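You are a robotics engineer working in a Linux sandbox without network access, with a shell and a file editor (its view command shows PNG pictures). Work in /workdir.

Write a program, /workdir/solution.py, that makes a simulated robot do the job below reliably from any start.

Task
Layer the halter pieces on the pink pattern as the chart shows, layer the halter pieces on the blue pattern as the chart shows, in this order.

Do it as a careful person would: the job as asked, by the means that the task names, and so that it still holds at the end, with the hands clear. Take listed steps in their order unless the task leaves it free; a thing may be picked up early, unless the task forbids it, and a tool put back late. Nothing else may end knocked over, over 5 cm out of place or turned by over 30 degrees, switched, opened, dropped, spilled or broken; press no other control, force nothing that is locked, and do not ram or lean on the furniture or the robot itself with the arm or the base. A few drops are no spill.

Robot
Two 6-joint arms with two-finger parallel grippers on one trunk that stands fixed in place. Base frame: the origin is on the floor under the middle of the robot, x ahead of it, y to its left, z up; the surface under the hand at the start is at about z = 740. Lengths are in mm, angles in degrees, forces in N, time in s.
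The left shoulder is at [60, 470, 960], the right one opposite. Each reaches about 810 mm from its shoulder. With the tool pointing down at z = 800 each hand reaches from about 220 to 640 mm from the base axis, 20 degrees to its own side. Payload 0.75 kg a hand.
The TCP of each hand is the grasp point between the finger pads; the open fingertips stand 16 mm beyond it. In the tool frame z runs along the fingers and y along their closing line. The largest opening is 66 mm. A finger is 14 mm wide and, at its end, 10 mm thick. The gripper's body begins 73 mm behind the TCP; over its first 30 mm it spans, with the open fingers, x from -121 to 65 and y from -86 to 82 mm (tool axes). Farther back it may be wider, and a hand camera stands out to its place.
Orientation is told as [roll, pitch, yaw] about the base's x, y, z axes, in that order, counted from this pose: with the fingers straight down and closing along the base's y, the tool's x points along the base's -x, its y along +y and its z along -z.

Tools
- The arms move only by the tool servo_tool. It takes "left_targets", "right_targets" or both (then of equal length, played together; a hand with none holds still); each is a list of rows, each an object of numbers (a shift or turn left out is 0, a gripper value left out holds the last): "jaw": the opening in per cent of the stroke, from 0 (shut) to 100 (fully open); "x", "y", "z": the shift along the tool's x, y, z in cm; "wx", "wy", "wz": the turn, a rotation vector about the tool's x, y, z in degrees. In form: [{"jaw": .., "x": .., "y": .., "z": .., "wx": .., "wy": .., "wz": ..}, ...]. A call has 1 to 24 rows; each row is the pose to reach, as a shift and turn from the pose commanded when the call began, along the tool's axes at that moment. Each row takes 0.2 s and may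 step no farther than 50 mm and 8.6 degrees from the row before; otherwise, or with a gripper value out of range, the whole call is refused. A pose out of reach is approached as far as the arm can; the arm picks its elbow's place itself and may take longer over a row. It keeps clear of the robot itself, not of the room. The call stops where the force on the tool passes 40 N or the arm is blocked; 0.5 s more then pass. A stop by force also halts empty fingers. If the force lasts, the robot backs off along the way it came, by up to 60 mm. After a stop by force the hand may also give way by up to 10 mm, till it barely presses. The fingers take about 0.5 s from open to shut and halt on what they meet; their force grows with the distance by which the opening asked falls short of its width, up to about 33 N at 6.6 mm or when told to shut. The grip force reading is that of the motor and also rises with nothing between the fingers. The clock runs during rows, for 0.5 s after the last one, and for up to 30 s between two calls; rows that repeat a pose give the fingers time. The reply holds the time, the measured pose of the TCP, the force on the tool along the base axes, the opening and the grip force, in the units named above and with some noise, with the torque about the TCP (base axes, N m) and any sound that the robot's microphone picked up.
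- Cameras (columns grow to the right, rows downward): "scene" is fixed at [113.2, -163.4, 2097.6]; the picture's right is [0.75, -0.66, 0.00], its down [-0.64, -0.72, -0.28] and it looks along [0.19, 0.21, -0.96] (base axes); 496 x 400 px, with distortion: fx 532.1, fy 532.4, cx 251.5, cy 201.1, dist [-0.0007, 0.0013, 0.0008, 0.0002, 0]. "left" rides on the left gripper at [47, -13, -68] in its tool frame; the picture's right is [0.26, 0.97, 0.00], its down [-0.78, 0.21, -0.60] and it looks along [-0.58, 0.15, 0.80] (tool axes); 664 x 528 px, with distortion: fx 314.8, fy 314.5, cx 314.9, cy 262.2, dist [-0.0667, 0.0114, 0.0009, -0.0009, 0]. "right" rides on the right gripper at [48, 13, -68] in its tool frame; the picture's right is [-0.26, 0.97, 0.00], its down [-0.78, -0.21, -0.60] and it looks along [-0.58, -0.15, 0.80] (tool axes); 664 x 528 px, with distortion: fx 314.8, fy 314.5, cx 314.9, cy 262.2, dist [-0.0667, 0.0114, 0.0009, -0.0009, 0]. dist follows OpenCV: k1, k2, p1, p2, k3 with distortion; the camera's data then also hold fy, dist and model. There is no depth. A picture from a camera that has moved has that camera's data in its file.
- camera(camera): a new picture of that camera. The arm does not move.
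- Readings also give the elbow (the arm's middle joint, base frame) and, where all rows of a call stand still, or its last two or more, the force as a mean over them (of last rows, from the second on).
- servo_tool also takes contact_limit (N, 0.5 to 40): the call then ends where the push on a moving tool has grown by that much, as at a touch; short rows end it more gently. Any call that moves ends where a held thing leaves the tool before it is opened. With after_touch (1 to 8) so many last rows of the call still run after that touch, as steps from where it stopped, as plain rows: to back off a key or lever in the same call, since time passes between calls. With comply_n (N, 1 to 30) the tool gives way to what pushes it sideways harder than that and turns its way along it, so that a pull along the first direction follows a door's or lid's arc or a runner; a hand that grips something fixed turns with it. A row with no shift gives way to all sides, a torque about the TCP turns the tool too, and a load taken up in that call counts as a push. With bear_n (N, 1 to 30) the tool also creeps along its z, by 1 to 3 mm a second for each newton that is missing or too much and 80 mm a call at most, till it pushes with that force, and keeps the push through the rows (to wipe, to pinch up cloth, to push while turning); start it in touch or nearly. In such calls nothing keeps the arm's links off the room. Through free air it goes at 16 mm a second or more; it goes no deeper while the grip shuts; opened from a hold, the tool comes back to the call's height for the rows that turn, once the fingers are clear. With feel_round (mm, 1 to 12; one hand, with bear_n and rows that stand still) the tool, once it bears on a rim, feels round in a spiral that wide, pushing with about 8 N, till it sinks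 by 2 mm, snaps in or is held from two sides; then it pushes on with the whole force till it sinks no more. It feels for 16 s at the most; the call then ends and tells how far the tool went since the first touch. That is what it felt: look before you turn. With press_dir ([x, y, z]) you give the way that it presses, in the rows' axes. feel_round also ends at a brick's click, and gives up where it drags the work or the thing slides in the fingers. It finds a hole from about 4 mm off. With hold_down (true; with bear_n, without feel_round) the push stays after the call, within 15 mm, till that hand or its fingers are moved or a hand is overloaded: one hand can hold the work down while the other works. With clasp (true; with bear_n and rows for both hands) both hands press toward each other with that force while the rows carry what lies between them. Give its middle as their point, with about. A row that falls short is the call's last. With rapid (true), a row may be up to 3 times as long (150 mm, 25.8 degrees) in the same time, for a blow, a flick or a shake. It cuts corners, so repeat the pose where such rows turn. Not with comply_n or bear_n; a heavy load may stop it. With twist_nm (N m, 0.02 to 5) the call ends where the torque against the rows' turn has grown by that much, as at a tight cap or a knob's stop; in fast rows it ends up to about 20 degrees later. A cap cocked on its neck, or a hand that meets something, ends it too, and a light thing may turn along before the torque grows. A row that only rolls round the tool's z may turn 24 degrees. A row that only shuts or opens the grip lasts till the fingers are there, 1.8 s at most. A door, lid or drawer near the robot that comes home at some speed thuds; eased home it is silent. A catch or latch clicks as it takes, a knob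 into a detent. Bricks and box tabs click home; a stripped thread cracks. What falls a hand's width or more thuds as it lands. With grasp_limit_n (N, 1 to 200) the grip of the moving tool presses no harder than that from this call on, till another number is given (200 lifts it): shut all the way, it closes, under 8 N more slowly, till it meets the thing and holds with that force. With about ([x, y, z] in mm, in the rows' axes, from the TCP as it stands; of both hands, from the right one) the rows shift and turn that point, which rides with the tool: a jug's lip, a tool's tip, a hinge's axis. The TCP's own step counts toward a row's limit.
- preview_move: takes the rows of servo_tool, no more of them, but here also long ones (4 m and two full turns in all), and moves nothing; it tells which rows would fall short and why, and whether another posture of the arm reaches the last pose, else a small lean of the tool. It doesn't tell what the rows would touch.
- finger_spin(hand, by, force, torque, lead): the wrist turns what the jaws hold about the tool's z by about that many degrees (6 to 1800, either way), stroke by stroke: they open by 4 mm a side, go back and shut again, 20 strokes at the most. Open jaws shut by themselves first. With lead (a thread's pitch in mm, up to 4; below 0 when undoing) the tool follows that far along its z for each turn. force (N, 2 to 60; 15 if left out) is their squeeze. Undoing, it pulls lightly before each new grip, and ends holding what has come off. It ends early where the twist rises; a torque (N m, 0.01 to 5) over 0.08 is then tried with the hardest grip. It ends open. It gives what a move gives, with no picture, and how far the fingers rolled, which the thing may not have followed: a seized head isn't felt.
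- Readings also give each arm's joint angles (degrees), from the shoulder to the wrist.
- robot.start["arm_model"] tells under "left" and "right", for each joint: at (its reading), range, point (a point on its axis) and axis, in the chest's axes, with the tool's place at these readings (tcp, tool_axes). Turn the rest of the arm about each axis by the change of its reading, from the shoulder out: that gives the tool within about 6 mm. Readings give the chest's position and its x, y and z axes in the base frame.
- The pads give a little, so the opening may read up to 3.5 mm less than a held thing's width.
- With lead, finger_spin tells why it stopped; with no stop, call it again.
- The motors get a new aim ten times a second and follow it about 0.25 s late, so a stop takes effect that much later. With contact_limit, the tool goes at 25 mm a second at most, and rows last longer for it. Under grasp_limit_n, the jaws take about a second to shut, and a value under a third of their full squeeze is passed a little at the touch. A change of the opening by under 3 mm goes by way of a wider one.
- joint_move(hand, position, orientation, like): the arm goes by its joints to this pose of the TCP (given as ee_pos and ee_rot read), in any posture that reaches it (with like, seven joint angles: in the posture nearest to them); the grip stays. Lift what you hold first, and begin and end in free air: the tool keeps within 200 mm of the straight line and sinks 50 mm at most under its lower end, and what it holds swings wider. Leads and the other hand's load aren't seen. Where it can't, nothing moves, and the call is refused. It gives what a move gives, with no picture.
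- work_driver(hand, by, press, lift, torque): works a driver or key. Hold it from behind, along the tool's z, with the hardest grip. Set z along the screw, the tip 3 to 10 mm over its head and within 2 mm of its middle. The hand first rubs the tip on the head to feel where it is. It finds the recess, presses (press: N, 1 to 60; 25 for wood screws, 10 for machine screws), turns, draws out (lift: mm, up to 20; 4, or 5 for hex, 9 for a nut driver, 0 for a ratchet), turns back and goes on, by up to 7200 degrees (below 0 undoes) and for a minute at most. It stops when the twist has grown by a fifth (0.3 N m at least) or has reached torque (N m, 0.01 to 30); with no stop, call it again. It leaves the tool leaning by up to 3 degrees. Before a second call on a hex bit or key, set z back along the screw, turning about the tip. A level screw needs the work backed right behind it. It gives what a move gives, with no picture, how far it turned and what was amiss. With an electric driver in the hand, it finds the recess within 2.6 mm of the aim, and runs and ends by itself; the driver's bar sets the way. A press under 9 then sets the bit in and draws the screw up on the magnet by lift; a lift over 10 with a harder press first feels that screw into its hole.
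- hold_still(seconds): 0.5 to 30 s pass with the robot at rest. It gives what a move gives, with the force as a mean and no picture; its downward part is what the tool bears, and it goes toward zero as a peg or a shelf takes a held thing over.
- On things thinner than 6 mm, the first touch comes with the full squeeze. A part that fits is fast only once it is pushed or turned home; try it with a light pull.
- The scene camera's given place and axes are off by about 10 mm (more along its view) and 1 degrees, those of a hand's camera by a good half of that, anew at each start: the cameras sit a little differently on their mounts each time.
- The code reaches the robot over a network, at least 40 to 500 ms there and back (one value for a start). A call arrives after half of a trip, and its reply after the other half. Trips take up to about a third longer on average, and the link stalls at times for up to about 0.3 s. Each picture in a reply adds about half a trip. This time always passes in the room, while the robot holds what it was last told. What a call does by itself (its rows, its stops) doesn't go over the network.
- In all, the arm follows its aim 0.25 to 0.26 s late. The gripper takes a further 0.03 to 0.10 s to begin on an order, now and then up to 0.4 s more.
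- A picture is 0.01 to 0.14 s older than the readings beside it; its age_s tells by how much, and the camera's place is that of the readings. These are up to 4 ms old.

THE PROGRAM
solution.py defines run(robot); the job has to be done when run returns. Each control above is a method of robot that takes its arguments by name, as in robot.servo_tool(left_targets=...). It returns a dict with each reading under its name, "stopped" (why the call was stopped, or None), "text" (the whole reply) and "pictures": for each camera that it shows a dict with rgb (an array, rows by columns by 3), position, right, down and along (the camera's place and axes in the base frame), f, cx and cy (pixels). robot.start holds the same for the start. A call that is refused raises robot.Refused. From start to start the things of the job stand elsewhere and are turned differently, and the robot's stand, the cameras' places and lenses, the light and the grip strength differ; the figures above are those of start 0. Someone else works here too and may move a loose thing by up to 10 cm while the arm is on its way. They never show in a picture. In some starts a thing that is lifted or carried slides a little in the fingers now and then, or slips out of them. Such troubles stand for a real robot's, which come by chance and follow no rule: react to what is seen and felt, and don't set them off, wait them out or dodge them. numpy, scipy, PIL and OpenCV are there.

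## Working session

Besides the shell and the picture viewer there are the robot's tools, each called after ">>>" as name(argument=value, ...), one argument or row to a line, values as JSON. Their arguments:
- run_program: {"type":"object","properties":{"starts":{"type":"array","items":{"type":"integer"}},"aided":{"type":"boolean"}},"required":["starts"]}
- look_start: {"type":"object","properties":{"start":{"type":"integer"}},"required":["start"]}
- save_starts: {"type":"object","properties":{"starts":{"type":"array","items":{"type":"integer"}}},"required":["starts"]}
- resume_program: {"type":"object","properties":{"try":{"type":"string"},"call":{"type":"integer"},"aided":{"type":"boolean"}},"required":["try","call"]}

Start 0 reads:
time_s: 0.0
left_ee_pos: [410.5, 377.3, 1037.3]
left_ee_rot: [0.2, 0.6, -0.1]
left_wrist_force: [0.5, 0.6, -0.1]
left_ft_torque: [-0.04, -0.05, 0.0]
left_opening: 66.0
left_grasp_force: 0.1
left_joint angles: [14.8, 1.2, 0.0, 93.0, 0.0, 86.5, 14.7]
left_elbow: [125.3, 454.2, 1257.3]
right_ee_pos: [349.0, -58.4, 1031.5]
right_ee_rot: [-0.6, 0.5, 0.1]
right_wrist_force: [1.7, 1.5, 1.0]
right_ft_torque: [-0.04, 0.02, -0.02]
right_opening: 66.2
right_grasp_force: 0.1
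right_joint angles: [54.9, 32.0, 0.0, 48.6, 0.1, 100.1, 54.8]
right_elbow: [178.1, -298.5, 1182.4]
chest position: [-0.0, -0.2, 959.9]
chest axes: [[1.0, 0.0, 0.0], [0.0, 1.0, 0.0], [0.0, 0.0, 1.0]]
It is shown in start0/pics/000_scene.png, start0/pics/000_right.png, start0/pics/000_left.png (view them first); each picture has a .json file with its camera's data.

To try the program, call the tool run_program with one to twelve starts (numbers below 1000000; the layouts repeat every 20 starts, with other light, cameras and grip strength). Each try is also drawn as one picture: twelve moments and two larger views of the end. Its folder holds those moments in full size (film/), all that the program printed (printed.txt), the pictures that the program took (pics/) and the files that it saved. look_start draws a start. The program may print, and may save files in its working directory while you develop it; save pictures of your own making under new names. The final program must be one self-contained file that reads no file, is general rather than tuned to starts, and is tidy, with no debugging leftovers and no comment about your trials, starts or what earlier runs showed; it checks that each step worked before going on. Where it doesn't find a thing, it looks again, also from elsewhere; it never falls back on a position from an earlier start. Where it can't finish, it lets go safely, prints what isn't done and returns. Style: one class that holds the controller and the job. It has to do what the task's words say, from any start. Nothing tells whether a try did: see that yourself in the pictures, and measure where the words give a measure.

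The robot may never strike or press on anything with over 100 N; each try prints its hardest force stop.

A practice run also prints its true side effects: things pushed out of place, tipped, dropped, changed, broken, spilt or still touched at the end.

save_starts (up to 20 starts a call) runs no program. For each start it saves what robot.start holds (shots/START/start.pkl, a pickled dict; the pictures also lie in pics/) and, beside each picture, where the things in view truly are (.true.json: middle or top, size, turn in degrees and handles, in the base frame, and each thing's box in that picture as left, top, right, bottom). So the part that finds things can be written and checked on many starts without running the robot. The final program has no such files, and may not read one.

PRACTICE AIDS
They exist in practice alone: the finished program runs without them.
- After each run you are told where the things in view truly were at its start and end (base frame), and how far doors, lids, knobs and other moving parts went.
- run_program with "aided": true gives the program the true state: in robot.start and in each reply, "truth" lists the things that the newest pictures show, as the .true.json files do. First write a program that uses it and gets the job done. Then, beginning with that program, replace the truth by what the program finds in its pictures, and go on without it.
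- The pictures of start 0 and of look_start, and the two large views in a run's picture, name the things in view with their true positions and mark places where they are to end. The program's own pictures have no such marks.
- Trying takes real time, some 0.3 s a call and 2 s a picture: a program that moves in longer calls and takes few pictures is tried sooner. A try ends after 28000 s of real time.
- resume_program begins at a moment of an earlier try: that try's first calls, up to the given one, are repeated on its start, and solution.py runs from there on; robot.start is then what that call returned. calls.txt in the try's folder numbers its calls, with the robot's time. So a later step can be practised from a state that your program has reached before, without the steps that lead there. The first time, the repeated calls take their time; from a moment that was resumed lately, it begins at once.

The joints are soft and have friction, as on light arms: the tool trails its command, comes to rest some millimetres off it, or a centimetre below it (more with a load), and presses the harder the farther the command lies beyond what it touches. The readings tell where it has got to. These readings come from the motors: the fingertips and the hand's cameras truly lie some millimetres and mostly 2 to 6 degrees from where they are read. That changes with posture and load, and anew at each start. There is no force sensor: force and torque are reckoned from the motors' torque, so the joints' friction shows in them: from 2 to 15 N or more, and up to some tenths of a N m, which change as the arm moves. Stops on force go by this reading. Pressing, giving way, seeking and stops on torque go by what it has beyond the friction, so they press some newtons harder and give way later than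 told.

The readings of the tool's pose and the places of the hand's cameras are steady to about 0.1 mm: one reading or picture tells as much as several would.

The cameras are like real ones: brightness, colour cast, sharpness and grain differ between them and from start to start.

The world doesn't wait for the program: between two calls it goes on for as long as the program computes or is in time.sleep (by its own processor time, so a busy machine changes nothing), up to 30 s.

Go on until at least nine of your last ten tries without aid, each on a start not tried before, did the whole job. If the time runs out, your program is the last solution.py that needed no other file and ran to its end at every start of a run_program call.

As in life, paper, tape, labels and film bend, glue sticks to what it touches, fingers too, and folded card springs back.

```bash
cd /workdir; ls -laR . | head -50; cat start0/pics/*.json; nproc; free -g; python3 -c "import cv2, scipy, numpy; print(cv2.__version__, scipy.__version__, numpy.__version__)"; pip list 2>/dev/null
```

```text
.:
total 16
drwxr-xr-x  4 agent agent 4096 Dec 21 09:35 .
drwxr-xr-x 22 root  root  4096 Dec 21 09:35 ..
drwxr-xr-x  2 agent agent 4096 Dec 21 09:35 pics
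drwxr-xr-x  3 agent agent 4096 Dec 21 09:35 start0

./pics:
total 8
drwxr-xr-x 2 agent agent 4096 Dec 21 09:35 .
drwxr-xr-x 4 agent agent 4096 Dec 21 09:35 ..

./start0:
total 12
drwxr-xr-x 3 agent agent 4096 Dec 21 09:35 .
drwxr-xr-x 4 agent agent 4096 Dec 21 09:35 ..
drwxr-xr-x 2 agent agent 4096 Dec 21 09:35 pics

./start0/pics:
total 1108
drwxr-xr-x 2 agent agent   4096 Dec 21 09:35 .
drwxr-xr-x 3 agent agent   4096 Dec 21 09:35 ..
-rw-r--r-- 1 agent agent    274 Jan  1  1970 000_left.json
-rw-r--r-- 1 agent agent 393161 Jan  1  1970 000_left.png
-rw-r--r-- 1 agent agent    277 Jan  1  1970 000_right.json
-rw-r--r-- 1 agent agent 429390 Jan  1  1970 000_right.png
-rw-r--r-- 1 agent agent    274 Jan  1  1970 000_scene.json
-rw-r--r-- 1 agent agent 288062 Jan  1  1970 000_scene.png
{"position": [363.7, 365.2, 1105.7], "right": [-0.2543, 0.9672, 0.0048], "down": [0.7821, 0.2027, 0.5893], "along": [0.569, 0.1536, -0.8079], "f": 314.8, "cx": 314.9, "cy": 262.2, "fy": 314.5, "dist": [-0.0667, 0.0114, 0.0009, -0.0009, 0], "model": "radial", "age_s": 0.028}{"position": [302.9, -45.5, 1098.6], "right": [0.2543, 0.9671, -0.0137], "down": [0.7803, -0.1968, 0.5936], "along": [0.5714, -0.1616, -0.8047], "f": 314.8, "cx": 314.9, "cy": 262.2, "fy": 314.5, "dist": [-0.0667, 0.0114, 0.0009, -0.0009, 0], "model": "radial", "age_s": 0.022}{"position": [113.2, -163.4, 2097.6], "right": [0.7486, -0.663, 0.0], "down": [-0.6362, -0.7184, -0.2812], "along": [0.1864, 0.2105, -0.9596], "f": 532.1, "cx": 251.5, "cy": 201.1, "fy": 532.4, "dist": [-0.0007, 0.0013, 0.0008, 0.0002, 0], "model": "radial", "age_s": 0.053}2
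               total        used        free      shared  buff/cache   available
Mem:               3           0           3           0           0           3
Swap:              0           0           0
4.12.0 1.16.1 2.3.5
```

View /workdir/start0/pics/000_scene.png

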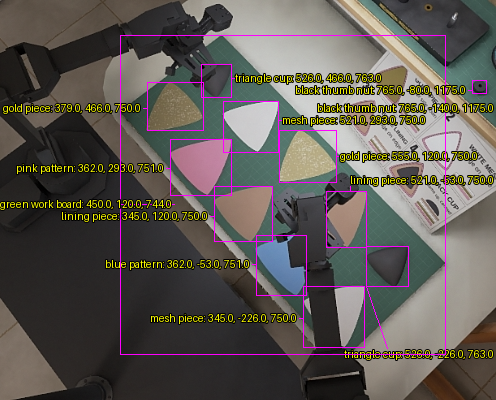

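View /workdir/start0/pics/000_right.png

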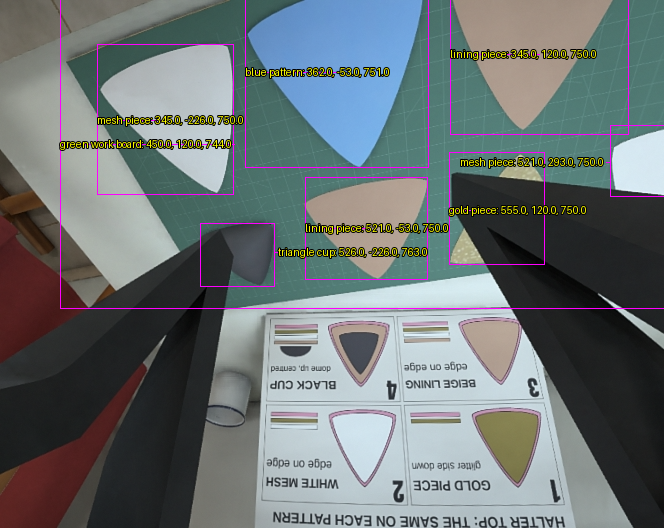

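View /workdir/start0/pics/000_left.png

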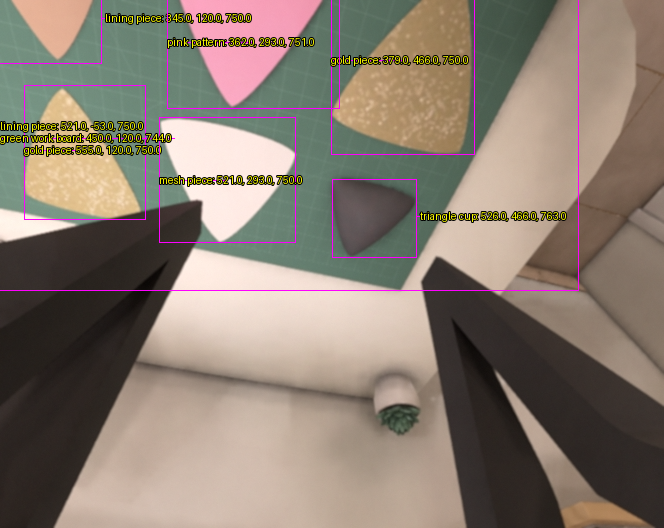

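>>> save_starts(
  starts=[0,1,2,3,4,5,6,7,8,9,10,11,12,13,14,15,16,17,18,19],
)

```text
shots/0: start.pkl, pics/000_scene.true.json, pics/000_right.true.json, pics/000_left.true.json
shots/1: start.pkl, pics/000_scene.true.json, pics/000_right.true.json, pics/000_left.true.json
shots/2: start.pkl, pics/000_scene.true.json, pics/000_right.true.json, pics/000_left.true.json
shots/3: start.pkl, pics/000_scene.true.json, pics/000_right.true.json, pics/000_left.true.json
shots/4: start.pkl, pics/000_scene.true.json, pics/000_right.true.json, pics/000_left.true.json
shots/5: start.pkl, pics/000_scene.true.json, pics/000_right.true.json, pics/000_left.true.json
shots/6: start.pkl, pics/000_scene.true.json, pics/000_right.true.json, pics/000_left.true.json
shots/7: start.pkl, pics/000_scene.true.json, pics/000_right.true.json, pics/000_left.true.json
shots/8: start.pkl, pics/000_scene.true.json, pics/000_right.true.json, pics/000_left.true.json
shots/9: start.pkl, pics/000_scene.true.json, pics/000_right.true.json, pics/000_left.true.json
shots/10: start.pkl, pics/000_scene.true.json, pics/000_right.true.json, pics/000_left.true.json
shots/11: start.pkl, pics/000_scene.true.json, pics/000_right.true.json, pics/000_left.true.json
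shots/12: start.pkl, pics/000_scene.true.json, pics/000_right.true.json, pics/000_left.true.json
shots/13: start.pkl, pics/000_scene.true.json, pics/000_right.true.json, pics/000_left.true.json
shots/14: start.pkl, pics/000_scene.true.json, pics/000_right.true.json, pics/000_left.true.json
shots/15: start.pkl, pics/000_scene.true.json, pics/000_right.true.json, pics/000_left.true.json
shots/16: start.pkl, pics/000_scene.true.json, pics/000_right.true.json, pics/000_left.true.json
shots/17: start.pkl, pics/000_scene.true.json, pics/000_right.true.json, pics/000_left.true.json
shots/18: start.pkl, pics/000_scene.true.json, pics/000_right.true.json, pics/000_left.true.json
shots/19: start.pkl, pics/000_scene.true.json, pics/000_right.true.json, pics/000_left.true.json
```

```bash
cd /workdir; ls -R shots/0; cat shots/0/pics/000_scene.true.json; echo; python3 -c "
import pickle
d=pickle.load(open('shots/0/start.pkl','rb'))
for k,v in d.items():
    if k=='pictures':
        for c,p in v.items(): print(c,{a:(b if a!='rgb' else b.shape) for a,b in p.items()})
    else: print(k,':',v)
"
```

```text
shots/0:
pics
start.pkl

shots/0/pics:
000_left.json
000_left.png
000_left.true.json
000_right.json
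000_right.png
000_right.true.json
000_scene.json
000_scene.png
000_scene.true.json
{"time_s": 0.0, "things": [{"name": "gold piece", "centre": [379.0, 466.0, 750.0], "corners": [[425.0, 393.0, 750.0], [429.0, 533.0, 750.0], [399.0, 533.0, 750.0], [287.0, 466.0, 750.0]], "top_z": 750.0, "box": [147, 82, 203, 130]}, {"name": "gold piece", "centre": [555.0, 120.0, 750.0], "corners": [[575.0, 53.0, 750.0], [605.0, 53.0, 750.0], [601.0, 193.0, 750.0], [463.0, 120.0, 750.0]], "top_z": 750.0, "box": [279, 130, 336, 182]}, {"name": "mesh piece", "centre": [521.0, 293.0, 750.0], "corners": [[475.0, 220.0, 750.0], [613.0, 293.0, 750.0], [501.0, 360.0, 750.0], [471.0, 360.0, 750.0]], "top_z": 750.0, "box": [223, 101, 278, 152]}, {"name": "mesh piece", "centre": [345.0, -226.0, 750.0], "corners": [[325.0, -293.0, 750.0], [437.0, -226.0, 750.0], [299.0, -153.0, 750.0], [295.0, -293.0, 750.0]], "top_z": 750.0, "box": [303, 286, 364, 347]}, {"name": "lining piece", "centre": [345.0, 120.0, 750.0], "corners": [[325.0, 53.0, 750.0], [437.0, 120.0, 750.0], [299.0, 193.0, 750.0], [295.0, 53.0, 750.0]], "top_z": 750.0, "box": [214, 186, 272, 241]}, {"name": "lining piece", "centre": [521.0, -53.0, 750.0], "corners": [[501.0, -120.0, 750.0], [613.0, -53.0, 750.0], [475.0, 20.0, 750.0], [471.0, -120.0, 750.0]], "top_z": 750.0, "box": [326, 191, 366, 247]}, {"name": "triangle cup", "centre": [526.0, 466.0, 763.0], "corners": [[507.0, 418.0, 751.0], [590.0, 466.0, 751.0], [494.0, 517.0, 751.0], [491.0, 420.0, 751.0]], "top_z": 777.0, "box": [201, 64, 231, 97]}, {"name": "triangle cup", "centre": [526.0, -226.0, 763.0], "corners": [[494.0, -277.0, 751.0], [590.0, -226.0, 751.0], [507.0, -178.0, 751.0], [491.0, -180.0, 751.0]], "top_z": 777.0, "box": [366, 246, 408, 286]}, {"name": "pink pattern",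 "centre": [362.0, 293.0, 751.0], "size": [156.0, 160.0, 4.0], "yaw": -90.0, "tilt": 0, "foot_top_z": [749.0, 753.0], "box": [170, 139, 231, 195]}, {"name": "blue pattern", "centre": [362.0, -53.0, 751.0], "size": [156.0, 160.0, 4.0], "yaw": -90.0, "tilt": 0, "foot_top_z": [749.0, 753.0], "box": [256, 235, 306, 295]}, {"name": "green work board", "centre": [450.0, 120.0, 744.0], "size": [880.0, 370.0, 9.0], "yaw": -90.0, "tilt": 0, "foot_top_z": [740.0, 749.0], "box": [120, 35, 445, 354]}, {"name": "black thumb nut", "centre": [765.0, -80.0, 1175.0], "size": [25.0, 24.0, 12.0], "yaw": -90.0, "tilt": 0, "foot_top_z": [1169.0, 1181.0], "box": [472, 80, 486, 93]}, {"name": "black thumb nut", "centre": [765.0, -140.0, 1175.0], "size": [25.0, 24.0, 12.0], "yaw": -90.0, "tilt": 0, "foot_top_z": [1169.0, 1181.0], "box": [496, 101, 505, 115]}]}
stopped : None
text : time_s: 0.0
left_ee_pos: [410.5, 377.3, 1037.3]
left_ee_rot: [0.2, 0.6, -0.1]
left_wrist_force: [0.5, 0.6, -0.1]
left_ft_torque: [-0.04, -0.05, 0.0]
left_opening: 66.0
left_grasp_force: 0.1
left_joint angles: [14.8, 1.2, 0.0, 93.0, 0.0, 86.5, 14.7]
left_elbow: [125.3, 454.2, 1257.3]
right_ee_pos: [349.0, -58.4, 1031.5]
right_ee_rot: [-0.6, 0.5, 0.1]
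right_wrist_force: [1.7, 1.5, 1.0]
right_ft_torque: [-0.04, 0.02, -0.02]
right_opening: 66.2
right_grasp_force: 0.1
right_joint angles: [54.9, 32.0, 0.0, 48.6, 0.1, 100.1, 54.8]
right_elbow: [178.1, -298.5, 1182.4]
chest position: [-0.0, -0.2, 959.9]
chest axes: [[1.0, 0.0, 0.0], [0.0, 1.0, 0.0], [0.0, 0.0, 1.0]]
time_s : 0.0
left_ee_pos : [410.5, 377.3, 1037.3]
left_ee_rot : [0.2, 0.6, -0.1]
left_wrist_force : [0.5, 0.6, -0.1]
left_ft_torque : [-0.04, -0.05, 0.0]
left_opening : 66.0
left_grasp_force : 0.1
left_joint angles : [14.8, 1.2, 0.0, 93.0, 0.0, 86.5, 14.7]
left_elbow : [125.3, 454.2, 1257.3]
right_ee_pos : [349.0, -58.4, 1031.5]
right_ee_rot : [-0.6, 0.5, 0.1]
right_wrist_force : [1.7, 1.5, 1.0]
right_ft_torque : [-0.04, 0.02, -0.02]
right_opening : 66.2
right_grasp_force : 0.1
right_joint angles : [54.9, 32.0, 0.0, 48.6, 0.1, 100.1, 54.8]
right_elbow : [178.1, -298.5, 1182.4]
chest position : [-0.0, -0.2, 959.9]
chest axes : [[1.0, 0.0, 0.0], [0.0, 1.0, 0.0], [0.0, 0.0, 1.0]]
scene {'position': array([ 113.2, -163.4, 2097.6]), 'right': array([ 0.7486, -0.663 ,  0.    ]), 'down': array([-0.6362, -0.7184, -0.2812]), 'along': array([ 0.1864,  0.2105, -0.9596]), 'f': 532.1, 'cx': 251.5, 'cy': 201.1, 'fy': 532.4, 'dist': array([-0.0007,  0.0013,  0.0008,  0.0002,  0.    ]), 'model': 'radial', 'age_s': 0.053, 'rgb': (400, 496, 3)}
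right {'position': array([ 302.9,  -45.5, 1098.6]), 'right': array([ 0.2543,  0.9671, -0.0137]), 'down': array([ 0.7803, -0.1968,  0.5936]), 'along': array([ 0.5714, -0.1616, -0.8047]), 'f': 314.8, 'cx': 314.9, 'cy': 262.2, 'fy': 314.5, 'dist': array([-0.0667,  0.0114,  0.0009, -0.0009,  0.    ]), 'model': 'radial', 'age_s': 0.022, 'rgb': (528, 664, 3)}
left {'position': array([ 363.7,  365.2, 1105.7]), 'right': array([-0.2543,  0.9672,  0.0048]), 'down': array([0.7821, 0.2027, 0.5893]), 'along': array([ 0.569 ,  0.1536, -0.8079]), 'f': 314.8, 'cx': 314.9, 'cy': 262.2, 'fy': 314.5, 'dist': array([-0.0667,  0.0114,  0.0009, -0.0009,  0.    ]), 'model': 'radial', 'age_s': 0.028, 'rgb': (528, 664, 3)}
arm_model : {'left': {'at': [14.83, 1.15, 0.0, 93.0, 0.0, 86.54, 14.67], 'range': [[-175.0, 175.0], [-104.0, 70.0], [0.0, 0.0], [2.0, 178.0], [-175.0, 175.0], [-105.0, 126.0], [-175.0, 175.0]], 'point': [[60.0, 470.0, -48.0], [60.0, 470.0, 0.0], [60.0, 470.0, 0.0], [123.4, 453.2, 298.7], [316.2, 402.2, 284.3], [412.6, 376.6, 277.0], [411.4, 377.0, 172.3]], 'axis': [[0.0, 0.0, -1.0], [0.256, 0.9667, 0.0], [0.0, 0.0, 0.0], [0.256, 0.9667, 0.0], [-0.9642, 0.2553, 0.0724], [0.256, 0.9667, 0.0001], [0.0117, -0.0032, 0.9999]], 'slides': [False, False, False, False, False, False, False], 'tcp': [410.4, 377.3, 77.3], 'tool_axes': [[-0.9999, 0.0019, 0.0109], [0.002, 1.0, 0.0032], [-0.0109, 0.0032, -0.9999]]}, 'right': {'at': [54.9, 32.02, 0.0, 48.65, 0.05, 100.14, 54.79], 'range': [[-175.0, 175.0], [-104.0, 70.0], [0.0, 0.0], [2.0, 178.0], [-175.0, 175.0], [-105.0, 126.0], [-175.0, 175.0]], 'point': [[60.0, -470.0, -48.1], [60.0, -470.0, 0.0], [60.0, -470.0, 0.0], [180.5, -298.6, 222.8], [293.9, -137.1, 255.2], [350.7, -56.4, 271.5], [349.7, -57.5, 166.7]], 'axis': [[0.0, 0.0, 1.0], [-0.8182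, 0.5749, 0.0], [0.0, 0.0, 0.0], [-0.8182, 0.5749, 0.0], [0.5673, 0.8074, 0.1622], [-0.8183, 0.5748, 0.0009], [-0.0088, -0.011, -0.9999]], 'slides': [False, False, False, False, False, False, False], 'tcp': [349.0, -58.5, 71.7], 'tool_axes': [[-1.0, -0.0014, 0.0081], [-0.0015, 0.9999, -0.011], [-0.008, -0.011, -0.9999]]}}
```

```bash
cd /workdir; mkdir -p tmp; python3 -c "
import cv2,numpy as np
for part in range(2):
  ims=[cv2.imread(f'shots/{i}/pics/000_scene.png') for i in range(part*10,part*10+10)]
  print([i.shape for i in ims])
  ims=[cv2.resize(i,(496,400)) for i in ims]
  ims+= [np.zeros_like(ims[0])]*2
  cv2.imwrite(f'tmp/m{part}.png',np.vstack([np.hstack(ims[r*4:r*4+4]) for r in range(3)]))
"
```

```text
[(400, 496, 3), (400, 496, 3), (400, 496, 3), (400, 496, 3), (400, 496, 3), (400, 496, 3), (400, 496, 3), (400, 496, 3), (400, 496, 3), (400, 496, 3)]
[(400, 496, 3), (400, 496, 3), (400, 496, 3), (400, 496, 3), (400, 496, 3), (400, 496, 3), (400, 496, 3), (400, 496, 3), (400, 496, 3), (400, 496, 3)]
```

View /workdir/tmp/m0.png

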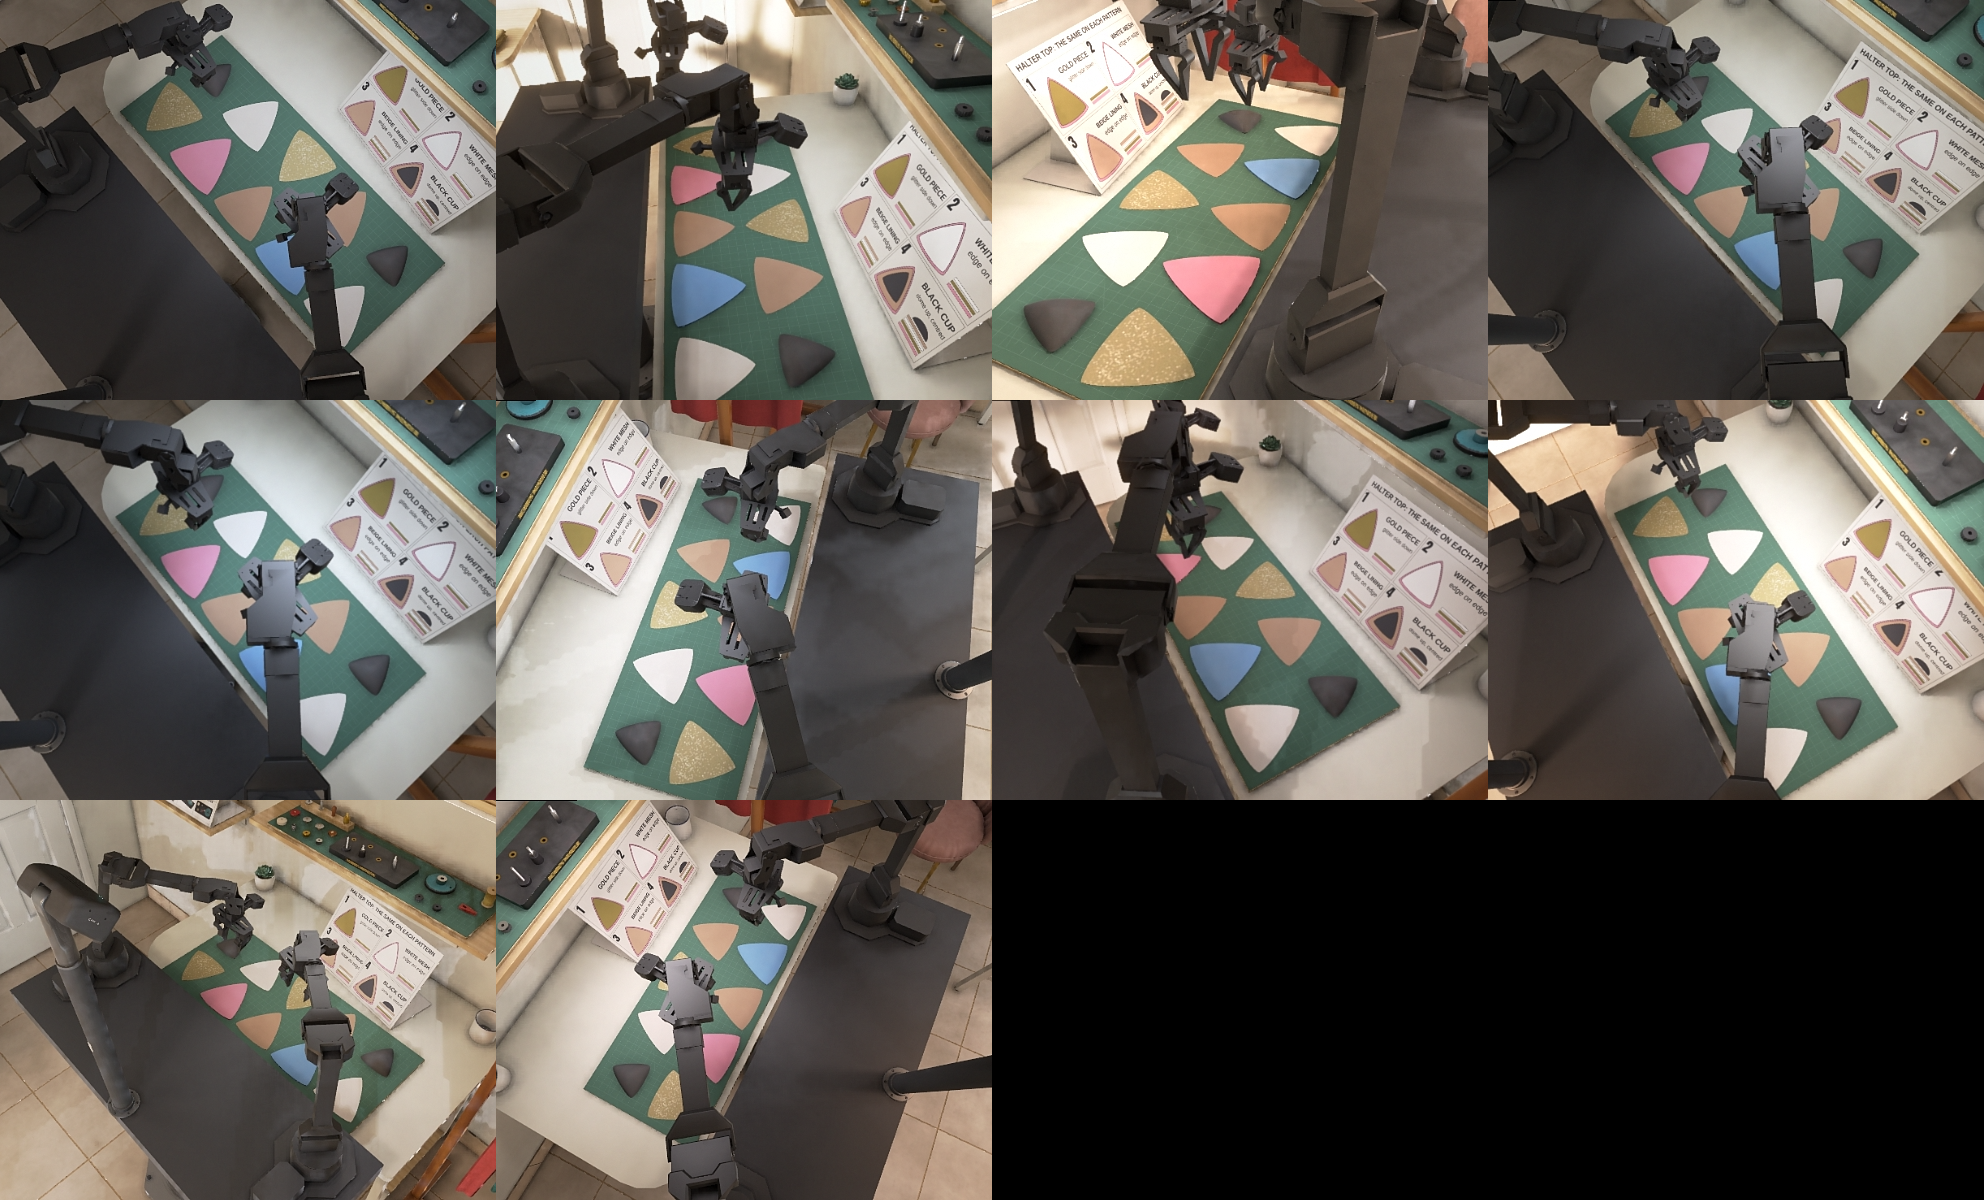

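View /workdir/tmp/m1.png

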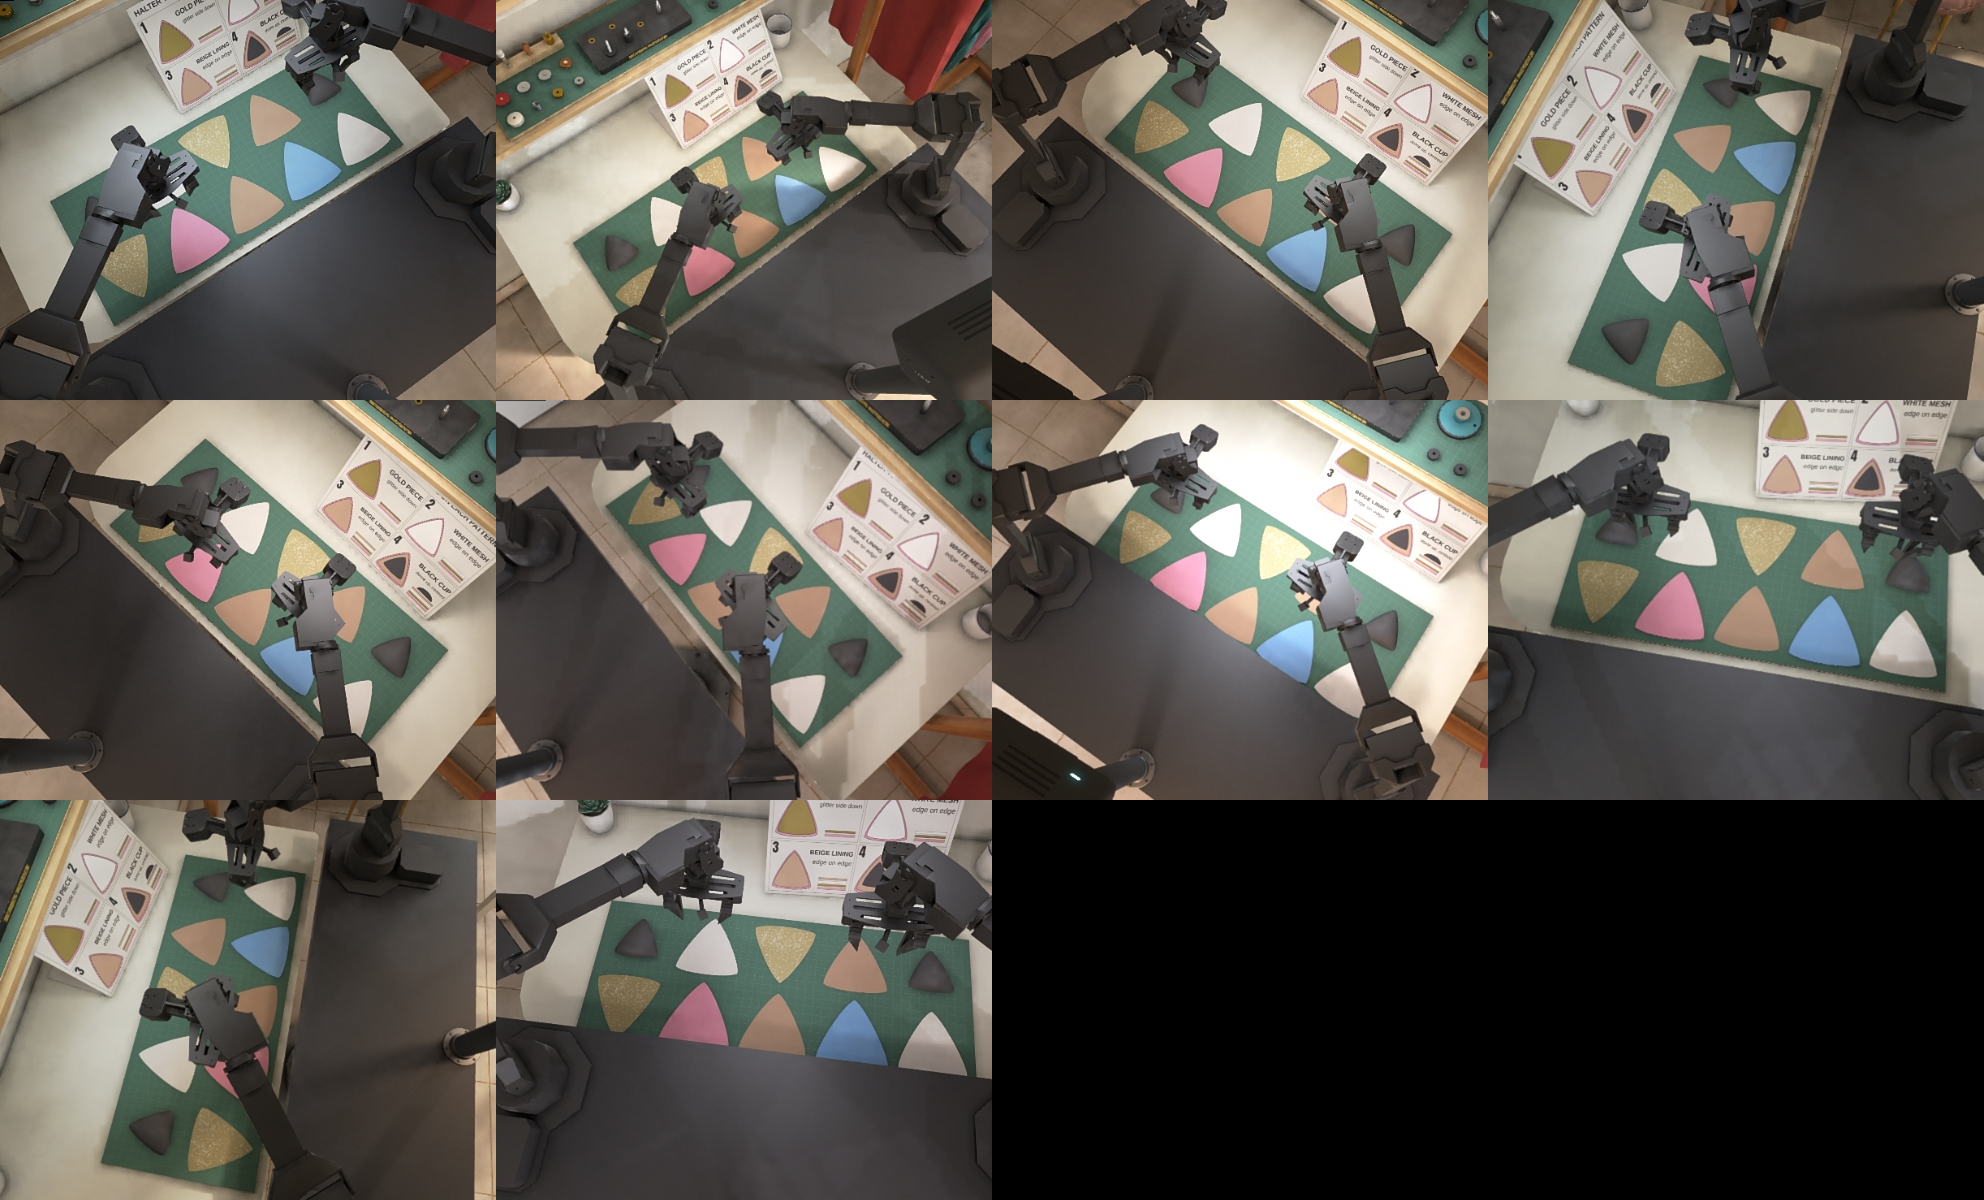

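```bash
cd /workdir; python3 -c "
import json,pickle
for i in range(20):
    t=json.load(open(f'shots/{i}/pics/000_scene.true.json'))['things']
    d=pickle.load(open(f'shots/{i}/start.pkl','rb'))
    print(i,'L',d['left_ee_pos'],d['left_ee_rot'],'R',d['right_ee_pos'],d['right_ee_rot'],'chest',d['chest position'], d['arm_model']['left']['point'][1], [ (c,p['rgb'].shape[:2],p['f']) for c,p in d['pictures'].items()])
    print('   ',' '.join(f\"{x['name'].split()[0][:4]}{[int(v) for v in x['centre']]}{x.get('yaw','')}\" for x in t if 'nut' not in x['name']))
"
```

```text
0 L [410.5, 377.3, 1037.3] [0.2, 0.6, -0.1] R [349.0, -58.4, 1031.5] [-0.6, 0.5, 0.1] chest [-0.0, -0.2, 959.9] [60.0, 470.0, 0.0] [('scene', (400, 496), 532.1), ('right', (528, 664), 314.8), ('left', (528, 664), 314.8)]
    gold[379, 466, 750] gold[555, 120, 750] mesh[521, 293, 750] mesh[345, -226, 750] lini[345, 120, 750] lini[521, -53, 750] tria[526, 466, 763] tria[526, -226, 763] pink[362, 293, 751]-90.0 blue[362, -53, 751]-90.0 gree[450, 120, 744]-90.0
1 L [280.8, 71.3, 1078.7] [0.7, 0.4, -0.2] R [372.9, -190.3, 1029.3] [-0.4, 0.5, 0.1] chest [-0.0, 0.0, 959.9] [60.0, 470.0, 0.0] [('scene', (400, 496), 414.7), ('right', (528, 664), 314.8), ('left', (528, 664), 314.8)]
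    gold[330, 316, 750] gold[505, -30, 750] mesh[471, 143, 750] mesh[294, -376, 750] lini[295, -30, 750] lini[470, -203, 750] tria[476, 316, 763] tria[476, -376, 763] pink[312, 143, 751]-90.0 blue[312, -203, 751]-90.0 gree[400, -30, 744]-90.0 char[754, -207, 873]-85.0 wind[760, -30, 1200]-90.0
2 L [335.9, 248.7, 1084.5] [0.3, 0.5, -0.1] R [353.6, -12.0, 953.9] [-0.7, 0.5, 0.0] chest [-0.0, 0.1, 960.0] [60.0, 470.0, 0.0] [('scene', (400, 496), 518.3), ('right', (528, 664), 314.8), ('left', (528, 664), 314.8)]
    gold[329, 466, 750] gold[505, 120, 750] mesh[471, 293, 750] mesh[295, -226, 750] lini[295, 120, 750] lini[471, -53, 750] tria[476, 466, 763] tria[476, -226, 763] pink[312, 293, 751]-90.0 blue[312, -53, 751]-90.0 gree[400, 120, 744]-90.0 char[729, -34, 873]-85.0
3 L [323.8, 143.7, 1007.2] [0.5, 0.4, -0.1] R [318.0, -155.8, 1071.3] [-0.6, 0.4, 0.1] chest [-0.2, -0.0, 960.0] [60.0, 470.0, 0.0] [('scene', (400, 496), 389.7), ('right', (528, 664), 314.8), ('left', (528, 664), 314.8)]
    gold[330, 316, 750] gold[505, -30, 750] mesh[471, 143, 750] mesh[294, -376, 750] lini[295, -30, 750] lini[470, -203, 750] tria[476, 316, 763] tria[476, -376, 763] pink[312, 143, 751]-90.0 blue[312, -203, 751]-90.0 gree[400, -30, 744]-90.0
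4 L [327.9, 134.4, 1023.0] [0.6, 0.5, 0.0] R [322.0, -147.4, 1048.4] [-0.5, 0.3, 0.0] chest [0.0, -0.2, 960.0] [60.0, 470.0, 0.0] [('scene', (400, 496), 388.2), ('right', (528, 664), 314.8), ('left', (528, 664), 314.8)]
    gold[330, 316, 750] gold[505, -30, 750] mesh[471, 143, 750] mesh[294, -376, 750] lini[295, -30, 750] lini[470, -203, 750] tria[476, 316, 763] tria[476, -376, 763] pink[312, 143, 751]-90.0 blue[312, -203, 751]-90.0 gree[400, -30, 744]-90.0
5 L [277.3, 86.8, 1063.7] [0.7, 0.3, 0.0] R [313.3, -165.2, 1041.1] [-0.4, 0.5, 0.0] chest [-0.0, -0.1, 960.2] [60.0, 470.0, 0.0] [('scene', (400, 496), 393.5), ('right', (528, 664), 314.8), ('left', (528, 664), 314.8)]
    gold[329, 316, 750] gold[505, -30, 750] mesh[471, 143, 750] mesh[295, -376, 750] lini[295, -30, 750] lini[471, -203, 750] tria[476, 316, 763] tria[476, -376, 763] pink[312, 143, 751]-90.0 blue[312, -203, 751]-90.0 gree[400, -30, 744]-90.0
6 L [334.5, 116.7, 1034.9] [0.6, 0.4, -0.1] R [260.8, -126.9, 1081.1] [-0.6, 0.3, 0.0] chest [0.0, -0.0, 960.0] [60.0, 470.0, 0.0] [('scene', (400, 496), 406.5), ('right', (528, 664), 314.8), ('left', (528, 664), 314.8)]
    gold[330, 316, 750] gold[505, -30, 750] mesh[471, 143, 750] mesh[294, -376, 750] lini[295, -30, 750] lini[470, -203, 750] tria[476, 316, 763] tria[476, -376, 763] pink[312, 143, 751]-90.0 blue[312, -203, 751]-90.0 gree[400, -30, 744]-90.0
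7 L [387.4, 383.7, 987.7] [0.1, 0.5, 0.0] R [352.4, -30.6, 953.8] [-0.6, 0.4, 0.1] chest [0.0, 0.0, 960.0] [60.0, 470.0, 0.0] [('scene', (400, 496), 410.6), ('right', (528, 664), 314.8), ('left', (528, 664), 314.8)]
    gold[329, 466, 750] gold[505, 120, 750] mesh[471, 293, 750] mesh[295, -226, 750] lini[295, 120, 750] lini[471, -53, 750] tria[476, 466, 763] tria[476, -226, 763] pink[312, 293, 751]-90.0 blue[312, -53, 751]-90.0 gree[400, 120, 744]-90.0 char[756, -65, 873]-85.0
8 L [327.2, 136.7, 1003.4] [0.6, 0.4, 0.0] R [314.0, -163.7, 1039.8] [-0.4, 0.3, 0.1] chest [0.1, 0.2, 959.9] [60.0, 470.0, 0.0] [('scene', (400, 496), 532.1), ('right', (528, 664), 314.8), ('left', (528, 664), 314.8)]
    gold[329, 316, 750] gold[505, -30, 750] mesh[471, 143, 750] mesh[295, -376, 750] lini[295, -30, 750] lini[471, -203, 750] tria[476, 316, 763] tria[476, -376, 763] pink[312, 143, 751]-90.0 blue[312, -203, 751]-90.0 gree[400, -30, 744]-90.0 empt[715, 150, 1175]-90.0 tens[715, 260, 1177]-90.0
9 L [342.5, 91.2, 1020.9] [0.5, 0.3, -0.1] R [307.7, -176.2, 1067.4] [-0.3, 0.4, 0.0] chest [-0.1, 0.0, 960.0] [60.0, 470.0, 0.0] [('scene', (400, 496), 333.9), ('right', (528, 664), 314.8), ('left', (528, 664), 314.8)]
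    gold[330, 316, 750] gold[505, -30, 750] mesh[471, 143, 750] mesh[294, -376, 750] lini[295, -30, 750] lini[470, -203, 750] tria[476, 316, 763] tria[476, -376, 763] pink[312, 143, 751]-90.0 blue[312, -203, 751]-90.0 gree[400, -30, 744]-90.0 empt[715, 150, 1175]-90.0
10 L [329.2, 130.5, 995.3] [0.6, 0.4, -0.1] R [354.2, -223.4, 1076.6] [-0.4, 0.4, 0.0] chest [0.1, -0.0, 960.1] [60.0, 470.0, 0.0] [('scene', (400, 496), 401.0), ('right', (528, 664), 314.8), ('left', (528, 664), 314.8)]
    gold[330, 316, 750] gold[505, -30, 750] mesh[471, 143, 750] mesh[294, -376, 750] lini[295, -30, 750] lini[470, -203, 750] tria[476, 316, 763] tria[476, -376, 763] pink[312, 143, 751]-90.0 blue[312, -203, 751]-90.0 gree[400, -30, 744]-90.0 empt[715, 150, 1175]-90.0 char[723, -211, 873]-88.0
11 L [275.5, 91.1, 1060.1] [0.6, 0.4, -0.1] R [308.2, -174.2, 1059.4] [-0.5, 0.3, 0.0] chest [0.1, -0.1, 960.0] [60.0, 470.0, 0.0] [('scene', (400, 496), 478.7), ('right', (528, 664), 314.8), ('left', (528, 664), 314.8)]
    gold[330, 316, 750] gold[505, -30, 750] mesh[471, 143, 750] mesh[294, -376, 750] lini[295, -30, 750] lini[470, -203, 750] tria[476, 316, 763] tria[476, -376, 763] pink[312, 143, 751]-90.0 blue[312, -203, 751]-90.0 gree[400, -30, 744]-90.0
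12 L [394.1, 314.8, 1086.9] [0.2, 0.5, -0.1] R [338.4, -105.5, 1032.7] [-0.6, 0.4, 0.0] chest [-0.1, 0.2, 960.0] [60.0, 470.0, 0.0] [('scene', (400, 496), 532.1), ('right', (528, 664), 314.8), ('left', (528, 664), 314.8)]
    gold[329, 416, 750] gold[505, 70, 750] mesh[471, 243, 750] mesh[295, -276, 750] lini[295, 70, 750] lini[471, -103, 750] tria[476, 416, 763] tria[476, -276, 763] pink[312, 243, 751]-90.0 blue[312, -103, 751]-90.0 gree[400, 70, 744]-90.0
13 L [336.0, 111.5, 976.1] [0.6, 0.3, -0.1] R [353.5, -223.4, 1069.3] [-0.3, 0.5, 0.0] chest [-0.1, -0.1, 960.0] [60.0, 470.0, 0.0] [('scene', (400, 496), 421.6), ('right', (528, 664), 314.8), ('left', (528, 664), 314.8)]
    gold[330, 316, 750] gold[505, -30, 750] mesh[471, 143, 750] mesh[294, -376, 750] lini[295, -30, 750] lini[470, -203, 750] tria[476, 316, 763] tria[476, -376, 763] pink[312, 143, 751]-90.0 blue[312, -203, 751]-90.0 gree[400, -30, 744]-90.0
14 L [280.6, 73.9, 1074.6] [0.7, 0.3, -0.1] R [314.5, -163.0, 1041.5] [-0.5, 0.4, 0.1] chest [0.0, 0.1, 960.1] [60.0, 470.0, 0.0] [('scene', (400, 496), 532.1), ('right', (528, 664), 314.8), ('left', (528, 664), 314.8)]
    gold[329, 316, 750] gold[505, -30, 750] mesh[471, 143, 750] mesh[295, -376, 750] lini[295, -30, 750] lini[471, -203, 750] tria[476, 316, 763] tria[476, -376, 763] pink[312, 143, 751]-90.0 blue[312, -203, 751]-90.0 gree[400, -30, 744]-90.0
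15 L [392.8, 216.9, 1022.7] [0.4, 0.5, -0.1] R [346.7, -70.2, 1022.4] [-0.7, 0.5, 0.0] chest [-0.0, 0.0, 960.0] [60.0, 470.0, 0.0] [('scene', (400, 496), 381.8), ('right', (528, 664), 314.8), ('left', (528, 664), 314.8)]
    gold[380, 416, 750] gold[555, 70, 750] mesh[521, 243, 750] mesh[344, -276, 750] lini[345, 70, 750] lini[521, -103, 750] tria[526, 416, 763] tria[526, -276, 763] pink[362, 243, 751]-90.0 blue[362, -103, 751]-90.0 gree[450, 70, 744]-90.0
16 L [355.6, 220.9, 1048.5] [0.4, 0.3, -0.1] R [323.7, -144.4, 1046.9] [-0.6, 0.3, 0.0] chest [0.1, -0.1, 959.7] [60.0, 470.0, 0.0] [('scene', (400, 496), 532.1), ('right', (528, 664), 314.8), ('left', (528, 664), 314.8)]
    gold[280, 366, 750] gold[455, 20, 750] mesh[421, 193, 750] mesh[244, -326, 750] lini[245, 20, 750] lini[421, -153, 750] tria[426, 366, 763] tria[426, -326, 763] pink[262, 193, 751]-90.0 blue[262, -153, 751]-90.0 gree[350, 20, 744]-90.0 wind[710, 20, 1200]-90.0 long[730, 20, 1174]-90.0 stop[725, -304, 1173]-90.0
17 L [381.2, 172.2, 983.0] [0.6, 0.6, -0.1] R [406.6, -257.9, 993.6] [-0.5, 0.5, 0.0] chest [0.1, -0.0, 959.9] [60.0, 470.0, 0.0] [('scene', (400, 496), 465.6), ('right', (528, 664), 314.8), ('left', (528, 664), 314.8)]
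    gold[329, 316, 750] gold[505, -30, 750] mesh[471, 143, 750] mesh[295, -376, 750] lini[295, -30, 750] lini[471, -203, 750] tria[476, 316, 763] tria[476, -376, 763] pink[312, 143, 751]-90.0 blue[312, -203, 751]-90.0 gree[400, -30, 744]-90.0 char[743, -188, 873]-83.0
18 L [337.4, 108.6, 1043.8] [0.5, 0.4, 0.0] R [349.3, -229.9, 1061.2] [-0.3, 0.6, -0.1] chest [0.1, -0.0, 960.0] [60.0, 470.0, 0.0] [('scene', (400, 496), 390.9), ('right', (528, 664), 314.8), ('left', (528, 664), 314.8)]
    gold[330, 316, 750] gold[505, -30, 750] mesh[471, 143, 750] mesh[294, -376, 750] lini[295, -30, 750] lini[470, -203, 750] tria[476, 316, 763] tria[476, -376, 763] pink[312, 143, 751]-90.0 blue[312, -203, 751]-90.0 gree[400, -30, 744]-90.0
19 L [378.0, 179.7, 982.4] [0.5, 0.5, -0.1] R [329.2, -130.1, 1034.0] [-0.5, 0.4, 0.1] chest [-0.2, 0.1, 960.0] [60.0, 470.0, 0.0] [('scene', (400, 496), 451.6), ('right', (528, 664), 314.8), ('left', (528, 664), 314.8)]
    gold[280, 366, 750] gold[455, 20, 750] mesh[421, 193, 750] mesh[244, -326, 750] lini[245, 20, 750] lini[421, -153, 750] tria[426, 366, 763] tria[426, -326, 763] pink[262, 193, 751]-90.0 blue[262, -153, 751]-90.0 gree[350, 20, 744]-90.0 char[716, -121, 873]-87.0
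```

>>> look_start(
  start=2,
)

```text
time_s: 0.0
left_ee_pos: [335.9, 248.7, 1084.5]
left_ee_rot: [0.3, 0.5, -0.1]
left_wrist_force: [0.7, -0.6, 0.3]
left_ft_torque: [0.04, 0.07, 0.01]
left_opening: 65.9
left_grasp_force: 0.0
left_joint angles: [38.7, -0.5, 0.0, 86.0, 0.2, 95.2, 38.5]
left_elbow: [107.0, 435.1, 1261.5]
right_ee_pos: [353.6, -12.0, 953.9]
right_ee_rot: [-0.7, 0.5, 0.0]
right_wrist_force: [-0.4, 0.0, -0.5]
right_ft_torque: [0.1, -0.01, 0.01]
right_opening: 66.0
right_grasp_force: 0.2
right_joint angles: [57.4, 42.8, 0.0, 44.6, 0.0, 93.5, 57.3]
right_elbow: [192.4, -258.9, 1138.3]
chest position: [-0.0, 0.1, 960.0]
chest axes: [[1.0, 0.0, 0.0], [0.0, 1.0, 0.0], [0.0, 0.0, 1.0]]
pictures: runs/002_start2/pics/000_scene.png, runs/002_start2/pics/000_right.png, runs/002_start2/pics/000_left.png
```

View /workdir/runs/002_start2/pics/000_scene.png

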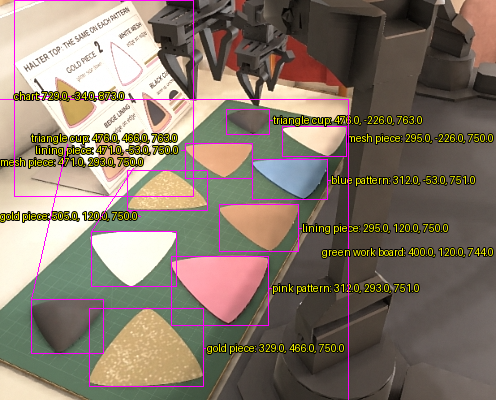

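```bash
cd /workdir; python3 -c "
import cv2,numpy as np
a=cv2.imread('shots/2/pics/000_right.png'); a=cv2.rotate(a,cv2.ROTATE_180)
b=cv2.imread('shots/7/pics/000_right.png'); b=cv2.rotate(b,cv2.ROTATE_180)
cv2.imwrite('tmp/a.png',cv2.resize(np.hstack([a,b]),None,fx=1.5,fy=1.5,interpolation=cv2.INTER_CUBIC))
"; cat shots/2/pics/000_scene.true.json | python3 -m json.tool | tr -d ' \n' | tail -c 900
```

```text
:[[457.0,418.0,751.0],[540.0,466.0,751.0],[444.0,517.0,751.0],[441.0,420.0,751.0]],"top_z":777.0,"box":[31,299,103,353]},{"name":"trianglecup","centre":[476.0,-226.0,763.0],"corners":[[444.0,-277.0,751.0],[540.0,-226.0,751.0],[457.0,-178.0,751.0],[441.0,-180.0,751.0]],"top_z":777.0,"box":[226,109,269,134]},{"name":"pinkpattern","centre":[312.0,293.0,751.0],"size":[156.0,160.0,4.0],"yaw":-90.0,"tilt":0,"foot_top_z":[749.0,753.0],"box":[171,256,268,325]},{"name":"bluepattern","centre":[312.0,-53.0,751.0],"size":[156.0,160.0,4.0],"yaw":-90.0,"tilt":0,"foot_top_z":[749.0,753.0],"box":[252,159,327,199]},{"name":"greenworkboard","centre":[400.0,120.0,744.0],"size":[880.0,370.0,9.0],"yaw":-90.0,"tilt":0,"foot_top_z":[740.0,749.0],"box":[-2,99,348,403]},{"name":"chart","centre":[729.0,-34.0,873.0],"size":[420.0,193.0,265.0],"yaw":-85.0,"tilt":0,"foot_top_z":[740.0,1005.0],"box":[14,0,193,196]}]}
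```

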